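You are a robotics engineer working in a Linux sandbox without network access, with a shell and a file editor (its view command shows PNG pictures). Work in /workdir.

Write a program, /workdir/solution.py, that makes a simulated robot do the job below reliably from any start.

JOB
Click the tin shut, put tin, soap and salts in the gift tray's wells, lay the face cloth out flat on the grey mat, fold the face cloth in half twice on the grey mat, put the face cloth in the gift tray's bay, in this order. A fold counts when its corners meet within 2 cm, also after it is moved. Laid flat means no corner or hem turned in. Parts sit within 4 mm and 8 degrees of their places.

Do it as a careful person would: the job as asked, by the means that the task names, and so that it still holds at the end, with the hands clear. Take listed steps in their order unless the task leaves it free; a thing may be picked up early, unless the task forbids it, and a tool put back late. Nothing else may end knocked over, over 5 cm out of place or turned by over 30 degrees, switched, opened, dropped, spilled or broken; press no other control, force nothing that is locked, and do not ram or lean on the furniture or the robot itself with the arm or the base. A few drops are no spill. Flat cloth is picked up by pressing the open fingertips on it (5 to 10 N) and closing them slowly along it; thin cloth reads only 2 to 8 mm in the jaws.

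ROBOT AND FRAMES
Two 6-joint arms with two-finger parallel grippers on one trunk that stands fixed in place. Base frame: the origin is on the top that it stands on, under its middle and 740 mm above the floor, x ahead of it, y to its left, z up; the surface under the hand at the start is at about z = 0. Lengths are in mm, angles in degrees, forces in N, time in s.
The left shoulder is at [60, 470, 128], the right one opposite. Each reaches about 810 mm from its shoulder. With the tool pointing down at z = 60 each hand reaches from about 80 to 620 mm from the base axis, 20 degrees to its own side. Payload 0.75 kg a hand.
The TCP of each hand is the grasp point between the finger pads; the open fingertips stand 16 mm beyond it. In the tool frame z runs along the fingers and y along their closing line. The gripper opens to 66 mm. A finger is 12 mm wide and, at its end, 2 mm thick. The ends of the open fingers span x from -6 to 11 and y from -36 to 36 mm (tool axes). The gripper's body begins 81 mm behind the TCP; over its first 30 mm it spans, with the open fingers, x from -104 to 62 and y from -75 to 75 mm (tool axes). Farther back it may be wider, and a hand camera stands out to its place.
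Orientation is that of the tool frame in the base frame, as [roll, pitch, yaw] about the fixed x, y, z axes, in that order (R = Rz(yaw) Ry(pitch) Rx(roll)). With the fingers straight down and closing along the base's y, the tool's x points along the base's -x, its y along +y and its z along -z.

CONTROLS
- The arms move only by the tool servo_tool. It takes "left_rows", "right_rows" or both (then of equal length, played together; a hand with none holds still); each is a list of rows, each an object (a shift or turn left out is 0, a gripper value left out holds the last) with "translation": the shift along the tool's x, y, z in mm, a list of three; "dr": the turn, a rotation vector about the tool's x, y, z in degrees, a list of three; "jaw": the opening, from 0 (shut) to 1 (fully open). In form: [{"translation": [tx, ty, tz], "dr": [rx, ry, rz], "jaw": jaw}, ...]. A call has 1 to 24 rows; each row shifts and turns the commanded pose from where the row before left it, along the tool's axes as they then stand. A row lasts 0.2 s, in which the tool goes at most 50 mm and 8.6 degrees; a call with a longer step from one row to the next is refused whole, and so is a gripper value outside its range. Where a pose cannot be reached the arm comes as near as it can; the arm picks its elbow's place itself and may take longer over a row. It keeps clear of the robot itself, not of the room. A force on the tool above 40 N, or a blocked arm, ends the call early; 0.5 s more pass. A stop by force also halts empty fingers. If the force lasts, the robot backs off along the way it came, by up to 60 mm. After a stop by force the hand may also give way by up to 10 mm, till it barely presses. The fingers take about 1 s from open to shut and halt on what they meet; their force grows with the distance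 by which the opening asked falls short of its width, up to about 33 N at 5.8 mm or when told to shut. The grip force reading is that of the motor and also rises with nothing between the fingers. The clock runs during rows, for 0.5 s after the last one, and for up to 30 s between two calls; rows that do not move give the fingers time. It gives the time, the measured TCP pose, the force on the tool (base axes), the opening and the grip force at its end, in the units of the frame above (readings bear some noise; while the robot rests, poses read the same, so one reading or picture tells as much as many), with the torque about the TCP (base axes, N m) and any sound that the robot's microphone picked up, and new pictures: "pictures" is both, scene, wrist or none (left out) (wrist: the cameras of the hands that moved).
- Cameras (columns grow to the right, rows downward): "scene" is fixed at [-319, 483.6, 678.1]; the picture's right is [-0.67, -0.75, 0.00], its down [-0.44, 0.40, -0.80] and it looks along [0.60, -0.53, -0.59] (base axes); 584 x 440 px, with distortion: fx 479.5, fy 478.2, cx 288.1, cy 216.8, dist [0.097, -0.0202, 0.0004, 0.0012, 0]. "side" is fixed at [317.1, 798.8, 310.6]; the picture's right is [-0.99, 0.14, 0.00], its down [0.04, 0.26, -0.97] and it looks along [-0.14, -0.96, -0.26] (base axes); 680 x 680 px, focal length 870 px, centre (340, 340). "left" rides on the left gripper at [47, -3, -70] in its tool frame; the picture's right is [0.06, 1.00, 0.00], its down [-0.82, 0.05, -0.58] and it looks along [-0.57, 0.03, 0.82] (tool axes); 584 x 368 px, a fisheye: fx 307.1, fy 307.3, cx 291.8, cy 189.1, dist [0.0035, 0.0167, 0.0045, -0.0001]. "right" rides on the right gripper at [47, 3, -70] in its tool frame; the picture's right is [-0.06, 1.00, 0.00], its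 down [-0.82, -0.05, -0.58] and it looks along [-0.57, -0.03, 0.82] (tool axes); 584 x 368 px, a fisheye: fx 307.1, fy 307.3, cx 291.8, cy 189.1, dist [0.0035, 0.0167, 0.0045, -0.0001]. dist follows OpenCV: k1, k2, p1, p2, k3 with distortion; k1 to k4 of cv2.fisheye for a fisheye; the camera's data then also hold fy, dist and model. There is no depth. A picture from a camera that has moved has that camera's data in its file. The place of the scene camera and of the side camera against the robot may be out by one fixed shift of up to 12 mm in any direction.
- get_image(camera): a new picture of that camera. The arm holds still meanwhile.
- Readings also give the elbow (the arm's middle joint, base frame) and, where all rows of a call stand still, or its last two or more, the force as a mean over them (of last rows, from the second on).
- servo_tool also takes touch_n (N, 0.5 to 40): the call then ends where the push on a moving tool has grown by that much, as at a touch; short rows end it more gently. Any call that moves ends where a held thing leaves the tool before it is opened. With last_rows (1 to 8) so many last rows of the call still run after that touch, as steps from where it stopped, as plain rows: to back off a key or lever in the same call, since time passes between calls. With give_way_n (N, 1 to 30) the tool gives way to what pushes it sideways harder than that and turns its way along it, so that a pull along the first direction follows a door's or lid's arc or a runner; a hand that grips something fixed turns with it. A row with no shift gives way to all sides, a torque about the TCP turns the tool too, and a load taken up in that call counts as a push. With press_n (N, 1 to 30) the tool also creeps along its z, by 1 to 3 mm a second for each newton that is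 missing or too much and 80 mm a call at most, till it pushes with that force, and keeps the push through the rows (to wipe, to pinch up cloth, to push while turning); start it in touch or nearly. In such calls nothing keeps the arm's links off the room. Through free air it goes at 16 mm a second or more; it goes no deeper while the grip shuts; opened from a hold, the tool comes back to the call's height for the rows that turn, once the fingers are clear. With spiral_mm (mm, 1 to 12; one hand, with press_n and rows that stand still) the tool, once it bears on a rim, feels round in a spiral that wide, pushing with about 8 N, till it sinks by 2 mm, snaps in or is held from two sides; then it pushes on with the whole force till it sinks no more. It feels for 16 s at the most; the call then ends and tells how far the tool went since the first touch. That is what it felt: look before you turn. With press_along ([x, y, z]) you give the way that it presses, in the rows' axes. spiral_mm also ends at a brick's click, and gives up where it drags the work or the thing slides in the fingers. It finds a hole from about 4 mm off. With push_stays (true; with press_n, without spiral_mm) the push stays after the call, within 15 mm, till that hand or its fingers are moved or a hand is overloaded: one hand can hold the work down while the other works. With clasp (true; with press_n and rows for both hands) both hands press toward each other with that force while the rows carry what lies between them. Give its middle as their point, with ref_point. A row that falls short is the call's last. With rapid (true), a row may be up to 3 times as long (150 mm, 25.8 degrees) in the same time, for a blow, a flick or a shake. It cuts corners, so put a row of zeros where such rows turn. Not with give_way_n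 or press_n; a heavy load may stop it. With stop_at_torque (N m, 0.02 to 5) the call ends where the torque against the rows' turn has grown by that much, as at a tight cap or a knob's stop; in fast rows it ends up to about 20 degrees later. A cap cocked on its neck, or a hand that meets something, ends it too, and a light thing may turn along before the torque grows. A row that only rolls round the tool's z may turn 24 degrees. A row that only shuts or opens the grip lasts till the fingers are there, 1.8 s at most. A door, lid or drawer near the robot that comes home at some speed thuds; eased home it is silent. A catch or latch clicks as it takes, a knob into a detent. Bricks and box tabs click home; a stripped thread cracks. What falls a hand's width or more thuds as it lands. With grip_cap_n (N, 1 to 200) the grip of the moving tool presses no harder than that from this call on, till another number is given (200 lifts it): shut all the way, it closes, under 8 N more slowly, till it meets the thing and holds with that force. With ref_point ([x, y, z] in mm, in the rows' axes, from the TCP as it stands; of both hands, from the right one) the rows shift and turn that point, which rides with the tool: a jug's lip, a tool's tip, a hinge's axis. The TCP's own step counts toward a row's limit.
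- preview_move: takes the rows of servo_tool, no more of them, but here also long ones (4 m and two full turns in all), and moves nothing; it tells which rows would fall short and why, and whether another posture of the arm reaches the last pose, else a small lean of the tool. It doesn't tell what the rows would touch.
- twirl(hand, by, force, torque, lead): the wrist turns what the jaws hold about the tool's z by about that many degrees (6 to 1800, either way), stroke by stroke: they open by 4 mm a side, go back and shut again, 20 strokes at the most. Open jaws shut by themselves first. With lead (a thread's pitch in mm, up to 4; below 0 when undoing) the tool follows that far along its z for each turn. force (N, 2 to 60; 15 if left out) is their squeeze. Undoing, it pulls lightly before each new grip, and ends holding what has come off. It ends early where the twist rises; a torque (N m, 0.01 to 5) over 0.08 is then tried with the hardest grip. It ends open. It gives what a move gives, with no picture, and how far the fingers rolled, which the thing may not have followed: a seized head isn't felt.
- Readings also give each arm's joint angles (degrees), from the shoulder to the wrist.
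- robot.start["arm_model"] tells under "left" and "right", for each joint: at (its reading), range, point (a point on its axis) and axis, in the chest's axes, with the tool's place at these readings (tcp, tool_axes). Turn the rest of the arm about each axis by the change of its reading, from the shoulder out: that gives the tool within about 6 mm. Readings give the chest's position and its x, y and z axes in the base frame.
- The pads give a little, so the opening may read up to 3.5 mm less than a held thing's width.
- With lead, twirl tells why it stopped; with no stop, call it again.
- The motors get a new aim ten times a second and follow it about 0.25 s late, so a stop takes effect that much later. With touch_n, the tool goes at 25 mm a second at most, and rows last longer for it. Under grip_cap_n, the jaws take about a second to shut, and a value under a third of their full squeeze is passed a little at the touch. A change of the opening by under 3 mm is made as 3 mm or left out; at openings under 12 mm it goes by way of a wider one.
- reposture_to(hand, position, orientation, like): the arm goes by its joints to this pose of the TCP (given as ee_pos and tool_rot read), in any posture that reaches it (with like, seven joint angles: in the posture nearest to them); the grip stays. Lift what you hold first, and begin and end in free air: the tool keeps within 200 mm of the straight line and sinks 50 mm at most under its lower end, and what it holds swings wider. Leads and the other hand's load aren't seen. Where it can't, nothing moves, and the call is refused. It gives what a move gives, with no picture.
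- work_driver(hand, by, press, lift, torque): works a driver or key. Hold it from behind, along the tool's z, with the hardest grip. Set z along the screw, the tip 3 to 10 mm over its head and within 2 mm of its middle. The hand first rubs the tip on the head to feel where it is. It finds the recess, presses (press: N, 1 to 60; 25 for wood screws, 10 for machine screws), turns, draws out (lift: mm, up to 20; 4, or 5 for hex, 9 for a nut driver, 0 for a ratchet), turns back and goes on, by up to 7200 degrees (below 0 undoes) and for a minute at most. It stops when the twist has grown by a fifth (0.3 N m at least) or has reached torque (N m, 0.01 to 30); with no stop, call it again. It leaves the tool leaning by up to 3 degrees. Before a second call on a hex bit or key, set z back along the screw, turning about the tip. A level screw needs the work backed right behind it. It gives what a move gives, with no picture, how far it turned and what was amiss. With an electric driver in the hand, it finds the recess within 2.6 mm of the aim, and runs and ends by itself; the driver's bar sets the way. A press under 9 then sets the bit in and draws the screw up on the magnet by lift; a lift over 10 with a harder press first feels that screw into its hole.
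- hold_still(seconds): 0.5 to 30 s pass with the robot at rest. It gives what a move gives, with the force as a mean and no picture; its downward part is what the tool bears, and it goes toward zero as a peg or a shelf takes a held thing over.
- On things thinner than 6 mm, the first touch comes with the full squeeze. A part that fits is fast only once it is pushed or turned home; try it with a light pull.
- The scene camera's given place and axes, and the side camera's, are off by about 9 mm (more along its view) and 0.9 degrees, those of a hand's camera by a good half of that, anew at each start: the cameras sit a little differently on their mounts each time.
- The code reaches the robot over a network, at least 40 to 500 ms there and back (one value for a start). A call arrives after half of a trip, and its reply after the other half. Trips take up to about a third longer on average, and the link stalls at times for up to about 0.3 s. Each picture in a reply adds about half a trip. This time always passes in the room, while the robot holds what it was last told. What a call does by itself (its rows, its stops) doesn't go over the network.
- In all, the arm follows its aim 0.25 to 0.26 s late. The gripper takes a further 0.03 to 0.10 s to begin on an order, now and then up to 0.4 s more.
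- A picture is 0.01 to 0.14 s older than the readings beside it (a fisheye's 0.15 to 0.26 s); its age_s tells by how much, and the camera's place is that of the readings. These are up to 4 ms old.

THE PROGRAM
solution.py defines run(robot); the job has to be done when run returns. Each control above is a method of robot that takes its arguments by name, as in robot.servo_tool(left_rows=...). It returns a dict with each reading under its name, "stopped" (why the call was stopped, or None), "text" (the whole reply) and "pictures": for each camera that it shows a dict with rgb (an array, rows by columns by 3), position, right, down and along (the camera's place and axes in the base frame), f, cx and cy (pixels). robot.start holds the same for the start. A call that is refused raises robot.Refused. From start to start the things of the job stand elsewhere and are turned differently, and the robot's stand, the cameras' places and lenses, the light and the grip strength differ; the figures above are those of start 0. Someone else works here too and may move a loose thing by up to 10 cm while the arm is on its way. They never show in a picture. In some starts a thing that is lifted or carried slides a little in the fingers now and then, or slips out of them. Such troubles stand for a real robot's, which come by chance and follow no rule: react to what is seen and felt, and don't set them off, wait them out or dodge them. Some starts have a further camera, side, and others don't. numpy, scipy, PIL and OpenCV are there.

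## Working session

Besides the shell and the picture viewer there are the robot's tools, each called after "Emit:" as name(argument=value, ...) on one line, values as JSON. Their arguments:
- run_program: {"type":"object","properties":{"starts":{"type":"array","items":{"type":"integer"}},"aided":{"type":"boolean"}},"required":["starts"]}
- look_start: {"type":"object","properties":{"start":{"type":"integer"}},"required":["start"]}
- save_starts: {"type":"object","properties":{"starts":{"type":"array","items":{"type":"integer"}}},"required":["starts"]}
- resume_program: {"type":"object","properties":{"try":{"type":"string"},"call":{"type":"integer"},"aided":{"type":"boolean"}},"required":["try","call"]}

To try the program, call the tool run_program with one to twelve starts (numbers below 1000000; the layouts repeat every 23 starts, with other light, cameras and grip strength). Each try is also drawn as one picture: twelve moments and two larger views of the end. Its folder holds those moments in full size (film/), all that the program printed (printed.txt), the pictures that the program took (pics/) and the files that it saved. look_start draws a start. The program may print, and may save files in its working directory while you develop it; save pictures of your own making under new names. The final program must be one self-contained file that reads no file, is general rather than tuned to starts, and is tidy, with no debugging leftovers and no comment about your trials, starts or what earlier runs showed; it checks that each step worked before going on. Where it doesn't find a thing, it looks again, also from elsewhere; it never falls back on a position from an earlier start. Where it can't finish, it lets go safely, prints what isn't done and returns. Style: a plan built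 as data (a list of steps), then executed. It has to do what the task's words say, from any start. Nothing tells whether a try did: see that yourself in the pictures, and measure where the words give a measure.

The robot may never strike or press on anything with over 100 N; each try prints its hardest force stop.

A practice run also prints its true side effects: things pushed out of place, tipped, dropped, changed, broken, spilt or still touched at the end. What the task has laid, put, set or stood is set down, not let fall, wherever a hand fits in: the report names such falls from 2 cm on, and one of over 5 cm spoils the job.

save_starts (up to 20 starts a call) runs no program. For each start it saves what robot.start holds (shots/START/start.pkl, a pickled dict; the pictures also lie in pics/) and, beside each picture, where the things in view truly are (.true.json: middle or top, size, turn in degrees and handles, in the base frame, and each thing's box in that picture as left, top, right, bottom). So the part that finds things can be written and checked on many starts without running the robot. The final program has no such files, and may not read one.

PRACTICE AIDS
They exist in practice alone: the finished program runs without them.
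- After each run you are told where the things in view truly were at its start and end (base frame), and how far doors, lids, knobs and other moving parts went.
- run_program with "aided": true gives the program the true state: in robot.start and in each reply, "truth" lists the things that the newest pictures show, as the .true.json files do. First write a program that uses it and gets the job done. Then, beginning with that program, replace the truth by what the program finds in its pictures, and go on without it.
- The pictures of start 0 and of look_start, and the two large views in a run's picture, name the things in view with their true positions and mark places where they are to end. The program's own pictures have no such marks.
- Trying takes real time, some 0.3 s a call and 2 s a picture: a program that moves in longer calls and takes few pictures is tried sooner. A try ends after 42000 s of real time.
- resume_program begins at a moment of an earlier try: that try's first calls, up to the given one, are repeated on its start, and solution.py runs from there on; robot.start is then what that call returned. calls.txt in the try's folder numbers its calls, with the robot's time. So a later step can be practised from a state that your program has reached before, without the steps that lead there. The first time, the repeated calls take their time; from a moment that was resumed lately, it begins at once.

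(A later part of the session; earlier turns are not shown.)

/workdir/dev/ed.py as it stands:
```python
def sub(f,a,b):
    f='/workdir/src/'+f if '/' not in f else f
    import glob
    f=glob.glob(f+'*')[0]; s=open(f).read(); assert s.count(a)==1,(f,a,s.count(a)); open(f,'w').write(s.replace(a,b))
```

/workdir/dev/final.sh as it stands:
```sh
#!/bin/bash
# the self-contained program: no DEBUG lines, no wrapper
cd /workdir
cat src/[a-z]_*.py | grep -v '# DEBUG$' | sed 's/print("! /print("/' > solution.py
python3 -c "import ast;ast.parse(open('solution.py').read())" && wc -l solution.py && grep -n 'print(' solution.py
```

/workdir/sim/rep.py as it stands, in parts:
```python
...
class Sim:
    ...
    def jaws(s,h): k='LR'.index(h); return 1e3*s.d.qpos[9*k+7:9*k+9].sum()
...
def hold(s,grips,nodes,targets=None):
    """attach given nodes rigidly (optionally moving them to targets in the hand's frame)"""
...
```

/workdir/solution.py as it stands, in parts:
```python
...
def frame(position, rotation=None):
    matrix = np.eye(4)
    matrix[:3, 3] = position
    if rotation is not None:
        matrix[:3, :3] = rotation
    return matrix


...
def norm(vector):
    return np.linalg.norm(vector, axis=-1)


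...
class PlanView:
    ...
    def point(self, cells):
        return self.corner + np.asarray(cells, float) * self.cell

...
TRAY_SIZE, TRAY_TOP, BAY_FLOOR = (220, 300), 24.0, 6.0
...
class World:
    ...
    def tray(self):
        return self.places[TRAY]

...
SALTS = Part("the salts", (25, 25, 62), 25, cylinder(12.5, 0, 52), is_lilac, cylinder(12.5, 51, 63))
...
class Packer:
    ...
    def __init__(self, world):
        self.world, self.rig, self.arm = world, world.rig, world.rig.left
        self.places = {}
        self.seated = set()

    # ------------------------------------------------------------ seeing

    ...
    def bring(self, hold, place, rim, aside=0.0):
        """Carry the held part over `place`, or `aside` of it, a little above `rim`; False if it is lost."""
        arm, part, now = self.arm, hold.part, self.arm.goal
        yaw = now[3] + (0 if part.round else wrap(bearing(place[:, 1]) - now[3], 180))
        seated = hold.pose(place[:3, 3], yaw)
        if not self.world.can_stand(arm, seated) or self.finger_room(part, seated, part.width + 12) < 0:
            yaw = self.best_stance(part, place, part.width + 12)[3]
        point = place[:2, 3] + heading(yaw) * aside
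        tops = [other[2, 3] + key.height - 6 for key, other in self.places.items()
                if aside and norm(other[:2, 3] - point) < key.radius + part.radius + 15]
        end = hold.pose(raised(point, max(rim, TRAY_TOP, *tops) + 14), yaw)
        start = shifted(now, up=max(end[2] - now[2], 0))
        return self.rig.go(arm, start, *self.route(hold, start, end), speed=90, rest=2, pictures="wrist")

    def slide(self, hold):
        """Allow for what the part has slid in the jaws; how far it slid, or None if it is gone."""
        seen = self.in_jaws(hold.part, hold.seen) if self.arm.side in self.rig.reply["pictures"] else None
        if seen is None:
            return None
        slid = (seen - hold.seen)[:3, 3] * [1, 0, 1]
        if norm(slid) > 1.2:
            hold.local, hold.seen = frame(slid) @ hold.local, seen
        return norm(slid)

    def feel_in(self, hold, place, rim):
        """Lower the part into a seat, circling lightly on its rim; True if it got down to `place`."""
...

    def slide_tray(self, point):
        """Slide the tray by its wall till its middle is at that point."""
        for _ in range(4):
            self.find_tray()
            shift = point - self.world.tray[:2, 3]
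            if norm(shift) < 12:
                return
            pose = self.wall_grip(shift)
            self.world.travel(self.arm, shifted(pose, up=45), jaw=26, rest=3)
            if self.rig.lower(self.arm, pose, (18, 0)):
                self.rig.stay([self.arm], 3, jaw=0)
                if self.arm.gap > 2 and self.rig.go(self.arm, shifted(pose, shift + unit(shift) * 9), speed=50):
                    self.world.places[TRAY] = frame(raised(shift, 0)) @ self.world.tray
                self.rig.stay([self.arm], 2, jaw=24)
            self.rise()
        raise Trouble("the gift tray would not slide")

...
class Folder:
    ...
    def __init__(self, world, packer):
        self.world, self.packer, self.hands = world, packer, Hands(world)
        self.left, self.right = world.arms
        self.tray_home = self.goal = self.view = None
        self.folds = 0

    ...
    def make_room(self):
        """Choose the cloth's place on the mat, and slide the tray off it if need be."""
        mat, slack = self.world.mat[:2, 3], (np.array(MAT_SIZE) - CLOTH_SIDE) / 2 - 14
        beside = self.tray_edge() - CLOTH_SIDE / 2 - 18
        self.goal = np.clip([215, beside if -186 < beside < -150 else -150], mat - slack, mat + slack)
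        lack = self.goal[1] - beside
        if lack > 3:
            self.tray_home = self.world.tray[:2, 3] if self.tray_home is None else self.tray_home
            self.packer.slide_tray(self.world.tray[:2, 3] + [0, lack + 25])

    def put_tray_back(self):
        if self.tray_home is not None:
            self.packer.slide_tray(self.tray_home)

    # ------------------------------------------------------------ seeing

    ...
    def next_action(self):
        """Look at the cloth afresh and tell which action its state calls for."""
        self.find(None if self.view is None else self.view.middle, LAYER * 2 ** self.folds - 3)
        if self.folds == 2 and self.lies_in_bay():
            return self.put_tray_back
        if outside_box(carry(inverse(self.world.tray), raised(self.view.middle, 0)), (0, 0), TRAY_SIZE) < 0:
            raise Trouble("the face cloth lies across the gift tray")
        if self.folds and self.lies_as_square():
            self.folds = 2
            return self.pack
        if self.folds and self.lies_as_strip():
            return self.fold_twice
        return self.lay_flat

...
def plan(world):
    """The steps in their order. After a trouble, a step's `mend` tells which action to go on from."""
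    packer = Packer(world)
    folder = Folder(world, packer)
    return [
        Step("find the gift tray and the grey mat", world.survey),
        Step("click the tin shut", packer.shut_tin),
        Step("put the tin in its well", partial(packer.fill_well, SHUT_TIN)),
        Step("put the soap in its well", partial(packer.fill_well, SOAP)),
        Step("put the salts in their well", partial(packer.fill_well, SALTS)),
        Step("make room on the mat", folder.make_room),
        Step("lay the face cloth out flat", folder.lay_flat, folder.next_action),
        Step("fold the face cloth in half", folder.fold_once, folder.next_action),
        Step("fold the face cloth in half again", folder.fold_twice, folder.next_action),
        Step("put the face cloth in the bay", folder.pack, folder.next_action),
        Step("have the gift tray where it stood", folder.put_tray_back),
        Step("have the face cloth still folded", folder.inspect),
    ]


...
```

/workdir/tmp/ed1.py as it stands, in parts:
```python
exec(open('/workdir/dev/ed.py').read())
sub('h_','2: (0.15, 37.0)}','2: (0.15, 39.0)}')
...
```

```bash
cd /workdir; cat > tmp/edit.py <<'E'
exec(open('/workdir/dev/ed.py').read())
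sub('g_','''        self.seated = set()
''','''        self.seated = set()
        self.tray_seen, self.tray_home = False, None
''')
sub('g_','''        """Carry the held part over `place`, or `aside` of it, a little above `rim`; False if it is lost."""
''','''        """Carry the held part over `place`, or `aside` of it, a little above `rim`; False if it is lost.
        The tall tube goes higher, as it can slide far down in the jaws."""
''')
sub('g_','''max(rim, TRAY_TOP, *tops) + 14), yaw)''','''max(rim, TRAY_TOP, *tops) + (26 if part is SALTS else 14)), yaw)''')
sub('g_','''            hold.local, hold.seen = frame(slid) @ hold.local, seen
''','''            hold.local, hold.seen = frame(slid) @ hold.local, seen
        if norm(slid) > 10:
            self.keep_tray_home()
''')
sub('g_','''    def slide_tray(self, point):
        """Slide the tray by its wall till its middle is at that point."""
''','''    def keep_tray_home(self):
        """Note where the tray stood before the hand, or a part that hung low in it, may have shifted it."""
        if self.tray_home is None:
            self.tray_home = self.world.tray[:2, 3]

    def put_tray_back(self):
        if self.tray_home is not None:
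            self.slide_tray(self.tray_home)

    def slide_tray(self, point):
        """Slide the tray by its wall till its middle is at that point."""
        self.keep_tray_home()
''')
sub('i_','''        self.tray_home = self.goal = self.view = None''','''        self.goal = self.view = None''')
sub('i_','''            self.tray_home = self.world.tray[:2, 3] if self.tray_home is None else self.tray_home
''','')
sub('i_','''    def put_tray_back(self):
        if self.tray_home is not None:
            self.packer.slide_tray(self.tray_home)

''','')
sub('i_','return self.put_tray_back','return self.packer.put_tray_back')
sub('z_','folder.put_tray_back','packer.put_tray_back')
E
python3 tmp/edit.py; dev/final.sh; diff tmp/final_072.py solution.py; awk 'length>120' solution.py; python3 -c "import solution"; cp solution.py tmp/final_075.py; rm -rf tmp/src_075 __pycache__; cp -r src tmp/src_075
```

```text
2213 solution.py
2207:            print("could not " + steps[index].name + ":", trouble)
2211:                print("not done:", "; ".join(step.name for step in steps[index:]))
1210a1211
>         self.tray_seen, self.tray_home = False, None
1374c1375,1376
<         """Carry the held part over `place`, or `aside` of it, a little above `rim`; False if it is lost."""
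---
>         """Carry the held part over `place`, or `aside` of it, a little above `rim`; False if it is lost.
>         The tall tube goes higher, as it can slide far down in the jaws."""
1383c1385
<         end = hold.pose(raised(point, max(rim, TRAY_TOP, *tops) + 14), yaw)
---
>         end = hold.pose(raised(point, max(rim, TRAY_TOP, *tops) + (26 if part is SALTS else 14)), yaw)
1394a1397,1398
>         if norm(slid) > 10:
>             self.keep_tray_home()
1531a1536,1544
>     def keep_tray_home(self):
>         """Note where the tray stood before the hand, or a part that hung low in it, may have shifted it."""
>         if self.tray_home is None:
>             self.tray_home = self.world.tray[:2, 3]
> 
>     def put_tray_back(self):
>         if self.tray_home is not None:
>             self.slide_tray(self.tray_home)
> 
1533a1547
>         self.keep_tray_home()
1860c1874
<         self.tray_home = self.goal = self.view = None
---
>         self.goal = self.view = None
1876d1889
<             self.tray_home = self.world.tray[:2, 3] if self.tray_home is None else self.tray_home
1879,1882d1891
<     def put_tray_back(self):
<         if self.tray_home is not None:
<             self.packer.slide_tray(self.tray_home)
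< 
1916c1925
<             return self.put_tray_back
---
>             return self.packer.put_tray_back
2169c2178
<         Step("have the gift tray where it stood", folder.put_tray_back),
---
>         Step("have the gift tray where it stood", packer.put_tray_back),
```

Emit:
run_program(starts=[391,392,393,394,395,396,397,398,399,400,401,402])

```text
start 391: the program ran to its end; ended at 497 s after 184 calls; force stops 0; side effects: none; picture: runs/075_start391/film.png
truly, at the start (base frame, mm): scrub tin middle [314.0, 137.0, 23.0], turned 147.0 degrees; soap bar middle [282.0, 269.0, 20.0], turned 139.0 degrees; bath salt tube middle [228.0, 189.0, 37.0], turned 147.0 degrees; tin lid middle [364.0, 220.0, 12.0], turned 147.0 degrees; face cloth middle [283.0, -546.0, 22.0], its own corners [[252.0, -615.0, 6.0], [335.0, -558.0, 3.0], [316.0, -410.0, 3.0], [188.0, -594.0, 5.0]], 33% lying open; grey mat top [185.0, -160.0, 0.0], turned 90.0 degrees; gift tray's bay top [300.0, 209.0, 6.0], turned 147.0 degrees; gift tray middle [278.0, 174.0, 12.0], turned 147.0 degrees
truly, at the end (base frame, mm): scrub tin middle [277.0, 48.0, 29.0], turned 143.0 degrees; soap bar middle [214.0, 89.0, 28.0], turned 147.0 degrees; bath salt tube middle [156.0, 125.0, 37.0], turned 147.0 degrees; tin lid middle [277.0, 48.0, 44.0], turned 145.0 degrees; face cloth middle [293.0, 202.0, 18.0], its own corners [[289.0, 289.0, 29.0], [274.0, 301.0, 16.0], [293.0, 297.0, 16.0], [290.0, 288.0, 9.0]], 27% lying open; grey mat top [185.0, -160.0, 0.0], turned 90.0 degrees; gift tray's bay top [300.0, 208.0, 6.0], turned 147.0 degrees; gift tray middle [278.0, 174.0, 12.0], turned 147.0 degrees

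start 392: the program ran to its end; ended at 550 s after 193 calls; force stops 0; side effects: none; picture: runs/075_start392/film.png
truly, at the start (base frame, mm): scrub tin middle [242.0, 87.0, 23.0], turned 88.0 degrees; soap bar middle [340.0, 181.0, 20.0], turned 80.0 degrees; bath salt tube middle [244.0, 187.0, 37.0], turned 88.0 degrees; tin lid middle [339.0, 85.0, 12.0], turned 88.0 degrees; face cloth middle [306.0, -437.0, 22.0], its own corners [[272.0, -508.0, 3.0], [355.0, -454.0, 3.0], [352.0, -302.0, 3.0], [209.0, -481.0, 4.0]], 33% lying open; grey mat top [185.0, -110.0, 0.0], turned 90.0 degrees; gift tray's bay top [297.0, 135.0, 6.0], turned 88.0 degrees; gift tray middle [256.0, 136.0, 12.0], turned 88.0 degrees; cotton bud pot middle [675.0, -380.0, 48.0], turned -75.0 degrees
truly, at the end (base frame, mm): scrub tin middle [153.0, 67.0, 29.0], turned 84.0 degrees; soap bar middle [157.0, 143.0, 28.0], turned 88.0 degrees; bath salt tube middle [158.0, 211.0, 37.0], turned 91.0 degrees; tin lid middle [153.0, 67.0, 44.0], turned 84.0 degrees; face cloth middle [301.0, 122.0, 22.0], its own corners [[240.0, 186.0, 28.0], [238.0, 197.0, 20.0], [243.0, 192.0, 14.0], [243.0, 184.0, 9.0]], 25% lying open; grey mat top [185.0, -110.0, 0.0], turned 90.0 degrees; gift tray's bay top [302.0, 131.0, 6.0], turned 88.0 degrees; gift tray middle [261.0, 132.0, 12.0], turned 88.0 degrees; cotton bud pot middle [675.0, -380.0, 48.0], turned -75.0 degrees

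start 393: the program ran to its end; ended at 447 s after 172 calls; force stops 0; side effects: none; picture: runs/075_start393/film.png
truly, at the start (base frame, mm): scrub tin middle [237.0, 244.0, 23.0], turned 31.0 degrees; soap bar middle [369.0, 215.0, 20.0], turned 23.0 degrees; bath salt tube middle [322.0, 298.0, 37.0], turned 31.0 degrees; tin lid middle [289.0, 162.0, 12.0], turned 31.0 degrees; face cloth middle [350.0, -419.0, 20.0], its own corners [[304.0, -480.0, 3.0], [398.0, -448.0, 3.0], [419.0, -292.0, 3.0], [246.0, -448.0, 4.0]], 35% lying open; grey mat top [185.0, -110.0, 0.0], turned 90.0 degrees; gift tray's bay top [307.0, 225.0, 6.0], turned 31.0 degrees; gift tray middle [286.0, 260.0, 12.0], turned 31.0 degrees
truly, at the end (base frame, mm): scrub tin middle [173.0, 317.0, 29.0], turned 27.0 degrees; soap bar middle [236.0, 355.0, 28.0], turned 31.0 degrees; bath salt tube middle [297.0, 390.0, 37.0], turned 30.0 degrees; tin lid middle [173.0, 317.0, 44.0], turned 31.0 degrees; face cloth middle [311.0, 219.0, 19.0], its own corners [[224.0, 247.0, 28.0], [218.0, 256.0, 19.0], [222.0, 239.0, 11.0], [228.0, 233.0, 9.0]], 27% lying open; grey mat top [185.0, -110.0, 0.0], turned 90.0 degrees; gift tray's bay top [307.0, 225.0, 6.0], turned 31.0 degrees; gift tray middle [286.0, 260.0, 12.0], turned 31.0 degrees; cotton bud pot middle [675.0, -380.0, 48.0], turned -75.0 degrees; jar candle middle [665.0, -500.0, 45.0], turned -100.0 degrees

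start 394: the program ran to its end; ended at 435 s after 165 calls; force stops 0; side effects: none; picture: runs/075_start394/film.png
truly, at the start (base frame, mm): scrub tin middle [267.0, 243.0, 23.0], turned -96.0 degrees; soap bar middle [164.0, 155.0, 20.0], turned -104.0 degrees; bath salt tube middle [259.0, 143.0, 37.0], turned -96.0 degrees; tin lid middle [170.0, 250.0, 12.0], turned -96.0 degrees; face cloth middle [283.0, -552.0, 21.0], its own corners [[271.0, -627.0, 5.0], [336.0, -551.0, 3.0], [284.0, -411.0, 3.0], [194.0, -623.0, 4.0]], 34% lying open; grey mat top [185.0, -210.0, 0.0], turned 90.0 degrees; gift tray's bay top [209.0, 198.0, 6.0], turned -96.0 degrees; gift tray middle [250.0, 194.0, 12.0], turned -96.0 degrees
truly, at the end (base frame, mm): scrub tin middle [362.0, 250.0, 29.0], turned -98.0 degrees; soap bar middle [355.0, 177.0, 28.0], turned -96.0 degrees; bath salt tube middle [346.0, 108.0, 37.0], turned -96.0 degrees; tin lid middle [362.0, 250.0, 44.0], turned -96.0 degrees; face cloth middle [207.0, 196.0, 18.0], its own corners [[157.0, 268.0, 30.0], [151.0, 278.0, 20.0], [158.0, 274.0, 13.0], [153.0, 262.0, 9.0]], 26% lying open; grey mat top [185.0, -210.0, 0.0], turned 90.0 degrees; gift tray's bay top [209.0, 199.0, 6.0], turned -96.0 degrees; gift tray middle [249.0, 195.0, 12.0], turned -96.0 degrees

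start 395: the program ran to its end; ended at 445 s after 169 calls; force stops 0; side effects: none; picture: runs/075_start395/film.png
truly, at the start (base frame, mm): scrub tin middle [204.0, 263.0, 23.0], turned -86.0 degrees; soap bar middle [117.0, 158.0, 20.0], turned -94.0 degrees; bath salt tube middle [213.0, 163.0, 37.0], turned -86.0 degrees; tin lid middle [108.0, 254.0, 12.0], turned -86.0 degrees; face cloth middle [310.0, -505.0, 20.0], its own corners [[286.0, -575.0, 4.0], [364.0, -515.0, 3.0], [335.0, -363.0, 3.0], [205.0, -560.0, 4.0]], 35% lying open; grey mat top [185.0, -210.0, 0.0], turned 90.0 degrees; gift tray's bay top [155.0, 209.0, 6.0], turned -86.0 degrees; gift tray middle [196.0, 212.0, 12.0], turned -86.0 degrees; cotton bud pot middle [675.0, -480.0, 48.0], turned -75.0 degrees; jar candle middle [665.0, -600.0, 45.0], turned -100.0 degrees
truly, at the end (base frame, mm): scrub tin middle [296.0, 288.0, 29.0], turned -89.0 degrees; soap bar middle [301.0, 214.0, 28.0], turned -86.0 degrees; bath salt tube middle [307.0, 144.0, 37.0], turned -86.0 degrees; tin lid middle [296.0, 288.0, 44.0], turned -86.0 degrees; face cloth middle [153.0, 198.0, 19.0], its own corners [[90.0, 266.0, 30.0], [86.0, 275.0, 14.0], [94.0, 269.0, 9.0], [92.0, 256.0, 9.0]], 27% lying open; grey mat top [185.0, -210.0, 0.0], turned 90.0 degrees; gift tray's bay top [155.0, 209.0, 6.0], turned -86.0 degrees; gift tray middle [196.0, 212.0, 12.0], turned -86.0 degrees; cotton bud pot middle [675.0, -480.0, 48.0], turned -75.0 degrees

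start 396: the program ran to its end; ended at 466 s after 175 calls; force stops 0; side effects: none; picture: runs/075_start396/film.png
truly, at the start (base frame, mm): scrub tin middle [288.0, 172.0, 23.0], turned 105.0 degrees; soap bar middle [354.0, 290.0, 20.0], turned 97.0 degrees; bath salt tube middle [261.0, 268.0, 37.0], turned 105.0 degrees; tin lid middle [381.0, 198.0, 12.0], turned 105.0 degrees; face cloth middle [271.0, -333.0, 21.0], its own corners [[260.0, -407.0, 5.0], [327.0, -338.0, 3.0], [285.0, -192.0, 3.0], [178.0, -399.0, 5.0]], 35% lying open; grey mat top [185.0, -60.0, 0.0], turned 90.0 degrees; gift tray's bay top [327.0, 233.0, 6.0], turned 105.0 degrees; gift tray middle [287.0, 223.0, 12.0], turned 105.0 degrees; cotton bud pot middle [675.0, -330.0, 48.0], turned -75.0 degrees
truly, at the end (base frame, mm): scrub tin middle [200.0, 131.0, 29.0], turned 101.0 degrees; soap bar middle [183.0, 203.0, 28.0], turned 105.0 degrees; bath salt tube middle [165.0, 270.0, 37.0], turned 104.0 degrees; tin lid middle [200.0, 131.0, 44.0], turned 103.0 degrees; face cloth middle [332.0, 228.0, 21.0], its own corners [[261.0, 281.0, 28.0], [258.0, 292.0, 15.0], [263.0, 288.0, 10.0], [272.0, 280.0, 9.0]], 26% lying open; grey mat top [185.0, -60.0, 0.0], turned 90.0 degrees; gift tray's bay top [327.0, 233.0, 6.0], turned 105.0 degrees; gift tray middle [287.0, 223.0, 12.0], turned 105.0 degrees; jar candle middle [665.0, -450.0, 45.0], turned -100.0 degrees; cotton bud pot middle [675.0, -330.0, 48.0], turned -75.0 degrees

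start 397: the program ran to its end; ended at 517 s after 187 calls; force stops 0; side effects: none; picture: runs/075_start397/film.png
truly, at the start (base frame, mm): scrub tin middle [285.0, 184.0, 23.0], turned -172.0 degrees; soap bar middle [176.0, 264.0, 20.0], turned 180.0 degrees; bath salt tube middle [186.0, 169.0, 37.0], turned -172.0 degrees; tin lid middle [270.0, 280.0, 12.0], turned -172.0 degrees; face cloth middle [277.0, -406.0, 22.0], its own corners [[249.0, -476.0, 6.0], [329.0, -418.0, 3.0], [301.0, -267.0, 3.0], [179.0, -457.0, 4.0]], 33% lying open; grey mat top [185.0, -110.0, 0.0], turned 90.0 degrees; gift tray's bay top [229.0, 230.0, 6.0], turned -172.0 degrees; gift tray middle [234.0, 189.0, 12.0], turned -172.0 degrees
truly, at the end (base frame, mm): scrub tin middle [315.0, 92.0, 29.0], turned -176.0 degrees; soap bar middle [242.0, 83.0, 28.0], turned -173.0 degrees; bath salt tube middle [172.0, 74.0, 37.0], turned -173.0 degrees; tin lid middle [315.0, 92.0, 44.0], turned -172.0 degrees; face cloth middle [233.0, 228.0, 22.0], its own corners [[165.0, 284.0, 28.0], [162.0, 292.0, 13.0], [167.0, 289.0, 9.0], [181.0, 282.0, 9.0]], 25% lying open; grey mat top [185.0, -110.0, 0.0], turned 90.0 degrees; gift tray's bay top [229.0, 230.0, 6.0], turned -172.0 degrees; gift tray middle [234.0, 189.0, 12.0], turned -172.0 degrees; cotton bud pot middle [675.0, -380.0, 48.0], turned -75.0 degrees; jar candle middle [665.0, -500.0, 45.0], turned -100.0 degrees

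start 398: the program ran to its end; ended at 413 s after 165 calls; force stops 0; side effects: none; picture: runs/075_start398/film.png
truly, at the start (base frame, mm): scrub tin middle [304.0, 177.0, 23.0], turned -175.0 degrees; soap bar middle [198.0, 263.0, 20.0], turned 177.0 degrees; bath salt tube middle [204.0, 167.0, 37.0], turned -175.0 degrees; tin lid middle [294.0, 274.0, 12.0], turned -175.0 degrees; face cloth middle [316.0, -575.0, 21.0], its own corners [[284.0, -648.0, 5.0], [366.0, -592.0, 3.0], [358.0, -439.0, 3.0], [210.0, -613.0, 5.0]], 34% lying open; grey mat top [185.0, -210.0, 0.0], turned 90.0 degrees; gift tray's bay top [250.0, 226.0, 6.0], turned -175.0 degrees; gift tray middle [253.0, 185.0, 12.0], turned -175.0 degrees; cotton bud pot middle [675.0, -480.0, 48.0], turned -75.0 degrees; jar candle middle [665.0, -600.0, 45.0], turned -100.0 degrees
truly, at the end (base frame, mm): scrub tin middle [329.0, 86.0, 29.0], turned -178.0 degrees; soap bar middle [255.0, 79.0, 28.0], turned -175.0 degrees; bath salt tube middle [186.0, 74.0, 37.0], turned -176.0 degrees; tin lid middle [329.0, 86.0, 44.0], turned -176.0 degrees; face cloth middle [250.0, 221.0, 18.0], its own corners [[183.0, 275.0, 30.0], [174.0, 282.0, 23.0], [179.0, 285.0, 17.0], [178.0, 274.0, 11.0]], 26% lying open; grey mat top [185.0, -210.0, 0.0], turned 90.0 degrees; gift tray's bay top [250.0, 226.0, 6.0], turned -175.0 degrees; gift tray middle [253.0, 185.0, 12.0], turned -175.0 degrees; cotton bud pot middle [675.0, -480.0, 48.0], turned -75.0 degrees

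start 399: the program ran to its end; ended at 562 s after 198 calls; force stops 0; side effects: none; picture: runs/075_start399/film.png
truly, at the start (base frame, mm): scrub tin middle [213.0, 35.0, 23.0], turned 41.0 degrees; soap bar middle [349.0, 29.0, 20.0], turned 33.0 degrees; bath salt tube middle [287.0, 102.0, 37.0], turned 41.0 degrees; tin lid middle [279.0, -37.0, 12.0], turned 41.0 degrees; face cloth middle [294.0, -451.0, 21.0], its own corners [[263.0, -521.0, 5.0], [346.0, -465.0, 3.0], [330.0, -313.0, 3.0], [199.0, -499.0, 6.0]], 34% lying open; grey mat top [185.0, -160.0, 0.0], turned 90.0 degrees; gift tray's bay top [286.0, 28.0, 6.0], turned 41.0 degrees; cotton bud pot middle [675.0, -430.0, 48.0], turned -75.0 degrees; jar candle middle [665.0, -550.0, 45.0], turned -100.0 degrees
truly, at the end (base frame, mm): scrub tin middle [144.0, 88.0, 29.0], turned 40.0 degrees; soap bar middle [201.0, 137.0, 28.0], turned 41.0 degrees; bath salt tube middle [254.0, 183.0, 37.0], turned 45.0 degrees; tin lid middle [144.0, 88.0, 44.0], turned 40.0 degrees; face cloth middle [291.0, 17.0, 21.0], its own corners [[299.0, 105.0, 35.0], [307.0, 114.0, 16.0], [313.0, 105.0, 12.0], [303.0, 101.0, 10.0]], 26% lying open; grey mat top [185.0, -160.0, 0.0], turned 90.0 degrees; gift tray's bay top [292.0, 23.0, 6.0], turned 41.0 degrees; gift tray middle [266.0, 54.0, 12.0], turned 41.0 degrees; cotton bud pot middle [675.0, -430.0, 48.0], turned -75.0 degrees

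start 400: the program ran to its end; ended at 411 s after 163 calls; force stops 0; side effects: none; picture: runs/075_start400/film.png
truly, at the start (base frame, mm): scrub tin middle [299.0, 244.0, 23.0], turned -136.0 degrees; soap bar middle [163.0, 243.0, 20.0], turned -144.0 degrees; bath salt tube middle [229.0, 173.0, 37.0], turned -136.0 degrees; tin lid middle [230.0, 312.0, 12.0], turned -136.0 degrees; face cloth middle [305.0, -537.0, 21.0], its own corners [[285.0, -610.0, 7.0], [361.0, -547.0, 3.0], [327.0, -397.0, 3.0], [213.0, -598.0, 4.0]], 34% lying open; grey mat top [185.0, -210.0, 0.0], turned 90.0 degrees; gift tray's bay top [226.0, 247.0, 6.0], turned -136.0 degrees; gift tray middle [255.0, 218.0, 12.0], turned -136.0 degrees
truly, at the end (base frame, mm): scrub tin middle [378.0, 191.0, 29.0], turned -138.0 degrees; soap bar middle [324.0, 137.0, 28.0], turned -136.0 degrees; bath salt tube middle [274.0, 89.0, 37.0], turned -133.0 degrees; tin lid middle [378.0, 191.0, 44.0], turned -134.0 degrees; face cloth middle [235.0, 239.0, 21.0], its own corners [[145.0, 253.0, 29.0], [141.0, 257.0, 14.0], [151.0, 268.0, 12.0], [152.0, 252.0, 9.0]], 26% lying open; grey mat top [185.0, -210.0, 0.0], turned 90.0 degrees; gift tray's bay top [226.0, 247.0, 6.0], turned -136.0 degrees; gift tray middle [255.0, 218.0, 12.0], turned -136.0 degrees; cotton bud pot middle [675.0, -480.0, 48.0], turned -75.0 degrees

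start 401: the program ran to its end; ended at 459 s after 176 calls; force stops 0; side effects: none; picture: runs/075_start401/film.png
truly, at the start (base frame, mm): scrub tin middle [221.0, 225.0, 23.0], turned -9.0 degrees; soap bar middle [304.0, 118.0, 20.0], turned -17.0 degrees; bath salt tube middle [321.0, 212.0, 37.0], turned -9.0 degrees; tin lid middle [209.0, 129.0, 12.0], turned -9.0 degrees; face cloth middle [302.0, -391.0, 21.0], its own corners [[282.0, -464.0, 8.0], [356.0, -397.0, 3.0], [315.0, -250.0, 3.0], [216.0, -455.0, 5.0]], 33% lying open; grey mat top [185.0, -110.0, 0.0], turned 90.0 degrees; gift tray's bay top [263.0, 165.0, 6.0], turned -9.0 degrees; gift tray middle [269.0, 206.0, 12.0], turned -9.0 degrees; cotton bud pot middle [675.0, -380.0, 48.0], turned -75.0 degrees
truly, at the end (base frame, mm): scrub tin middle [218.0, 321.0, 29.0], turned -12.0 degrees; soap bar middle [290.0, 310.0, 28.0], turned -8.0 degrees; bath salt tube middle [360.0, 300.0, 37.0], turned -9.0 degrees; tin lid middle [218.0, 321.0, 44.0], turned -9.0 degrees; face cloth middle [270.0, 167.0, 21.0], its own corners [[228.0, 234.0, 31.0], [218.0, 246.0, 22.0], [220.0, 243.0, 14.0], [220.0, 235.0, 9.0]], 25% lying open; grey mat top [185.0, -110.0, 0.0], turned 90.0 degrees; gift tray's bay top [263.0, 165.0, 6.0], turned -8.0 degrees; gift tray middle [269.0, 206.0, 12.0], turned -8.0 degrees; cotton bud pot middle [675.0, -380.0, 48.0], turned -75.0 degrees

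start 402: the program ran to its end; ended at 449 s after 169 calls; force stops 0; side effects: none; picture: runs/075_start402/film.png
truly, at the start (base frame, mm): scrub tin middle [231.0, 211.0, 23.0], turned -39.0 degrees; soap bar middle [249.0, 76.0, 20.0], turned -47.0 degrees; bath salt tube middle [311.0, 150.0, 37.0], turned -39.0 degrees; tin lid middle [172.0, 134.0, 12.0], turned -39.0 degrees; face cloth middle [285.0, -480.0, 23.0], its own corners [[284.0, -554.0, 6.0], [335.0, -471.0, 3.0], [251.0, -342.0, 3.0], [225.0, -564.0, 4.0]], 31% lying open; grey mat top [185.0, -210.0, 0.0], turned 90.0 degrees; gift tray's bay top [237.0, 138.0, 6.0], turned -39.0 degrees; gift tray middle [263.0, 170.0, 12.0], turned -39.0 degrees; cotton bud pot middle [675.0, -480.0, 48.0], turned -75.0 degrees; jar candle middle [665.0, -600.0, 45.0], turned -100.0 degrees
truly, at the end (base frame, mm): scrub tin middle [277.0, 295.0, 29.0], turned -42.0 degrees; soap bar middle [335.0, 250.0, 28.0], turned -39.0 degrees; bath salt tube middle [388.0, 205.0, 37.0], turned -40.0 degrees; tin lid middle [277.0, 295.0, 44.0], turned -40.0 degrees; face cloth middle [234.0, 133.0, 20.0], its own corners [[232.0, 220.0, 33.0], [237.0, 230.0, 22.0], [242.0, 227.0, 14.0], [230.0, 221.0, 12.0]], 26% lying open; grey mat top [185.0, -210.0, 0.0], turned 90.0 degrees; gift tray's bay top [237.0, 138.0, 6.0], turned -39.0 degrees; gift tray middle [263.0, 170.0, 12.0], turned -39.0 degrees
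```

```bash
cd /workdir && cmp solution.py tmp/final_075.py && echo same && wc solution.py && cat runs/075_*/printed.txt | head -60; ls runs | tail -20
```

```text
same
  2213  12785 109838 solution.py
074_start377
074_start379
074_start380
074_start382
074_start385
074_start386
074_start389
074_start390
075_start391
075_start392
075_start393
075_start394
075_start395
075_start396
075_start397
075_start398
075_start399
075_start400
075_start401
075_start402
```

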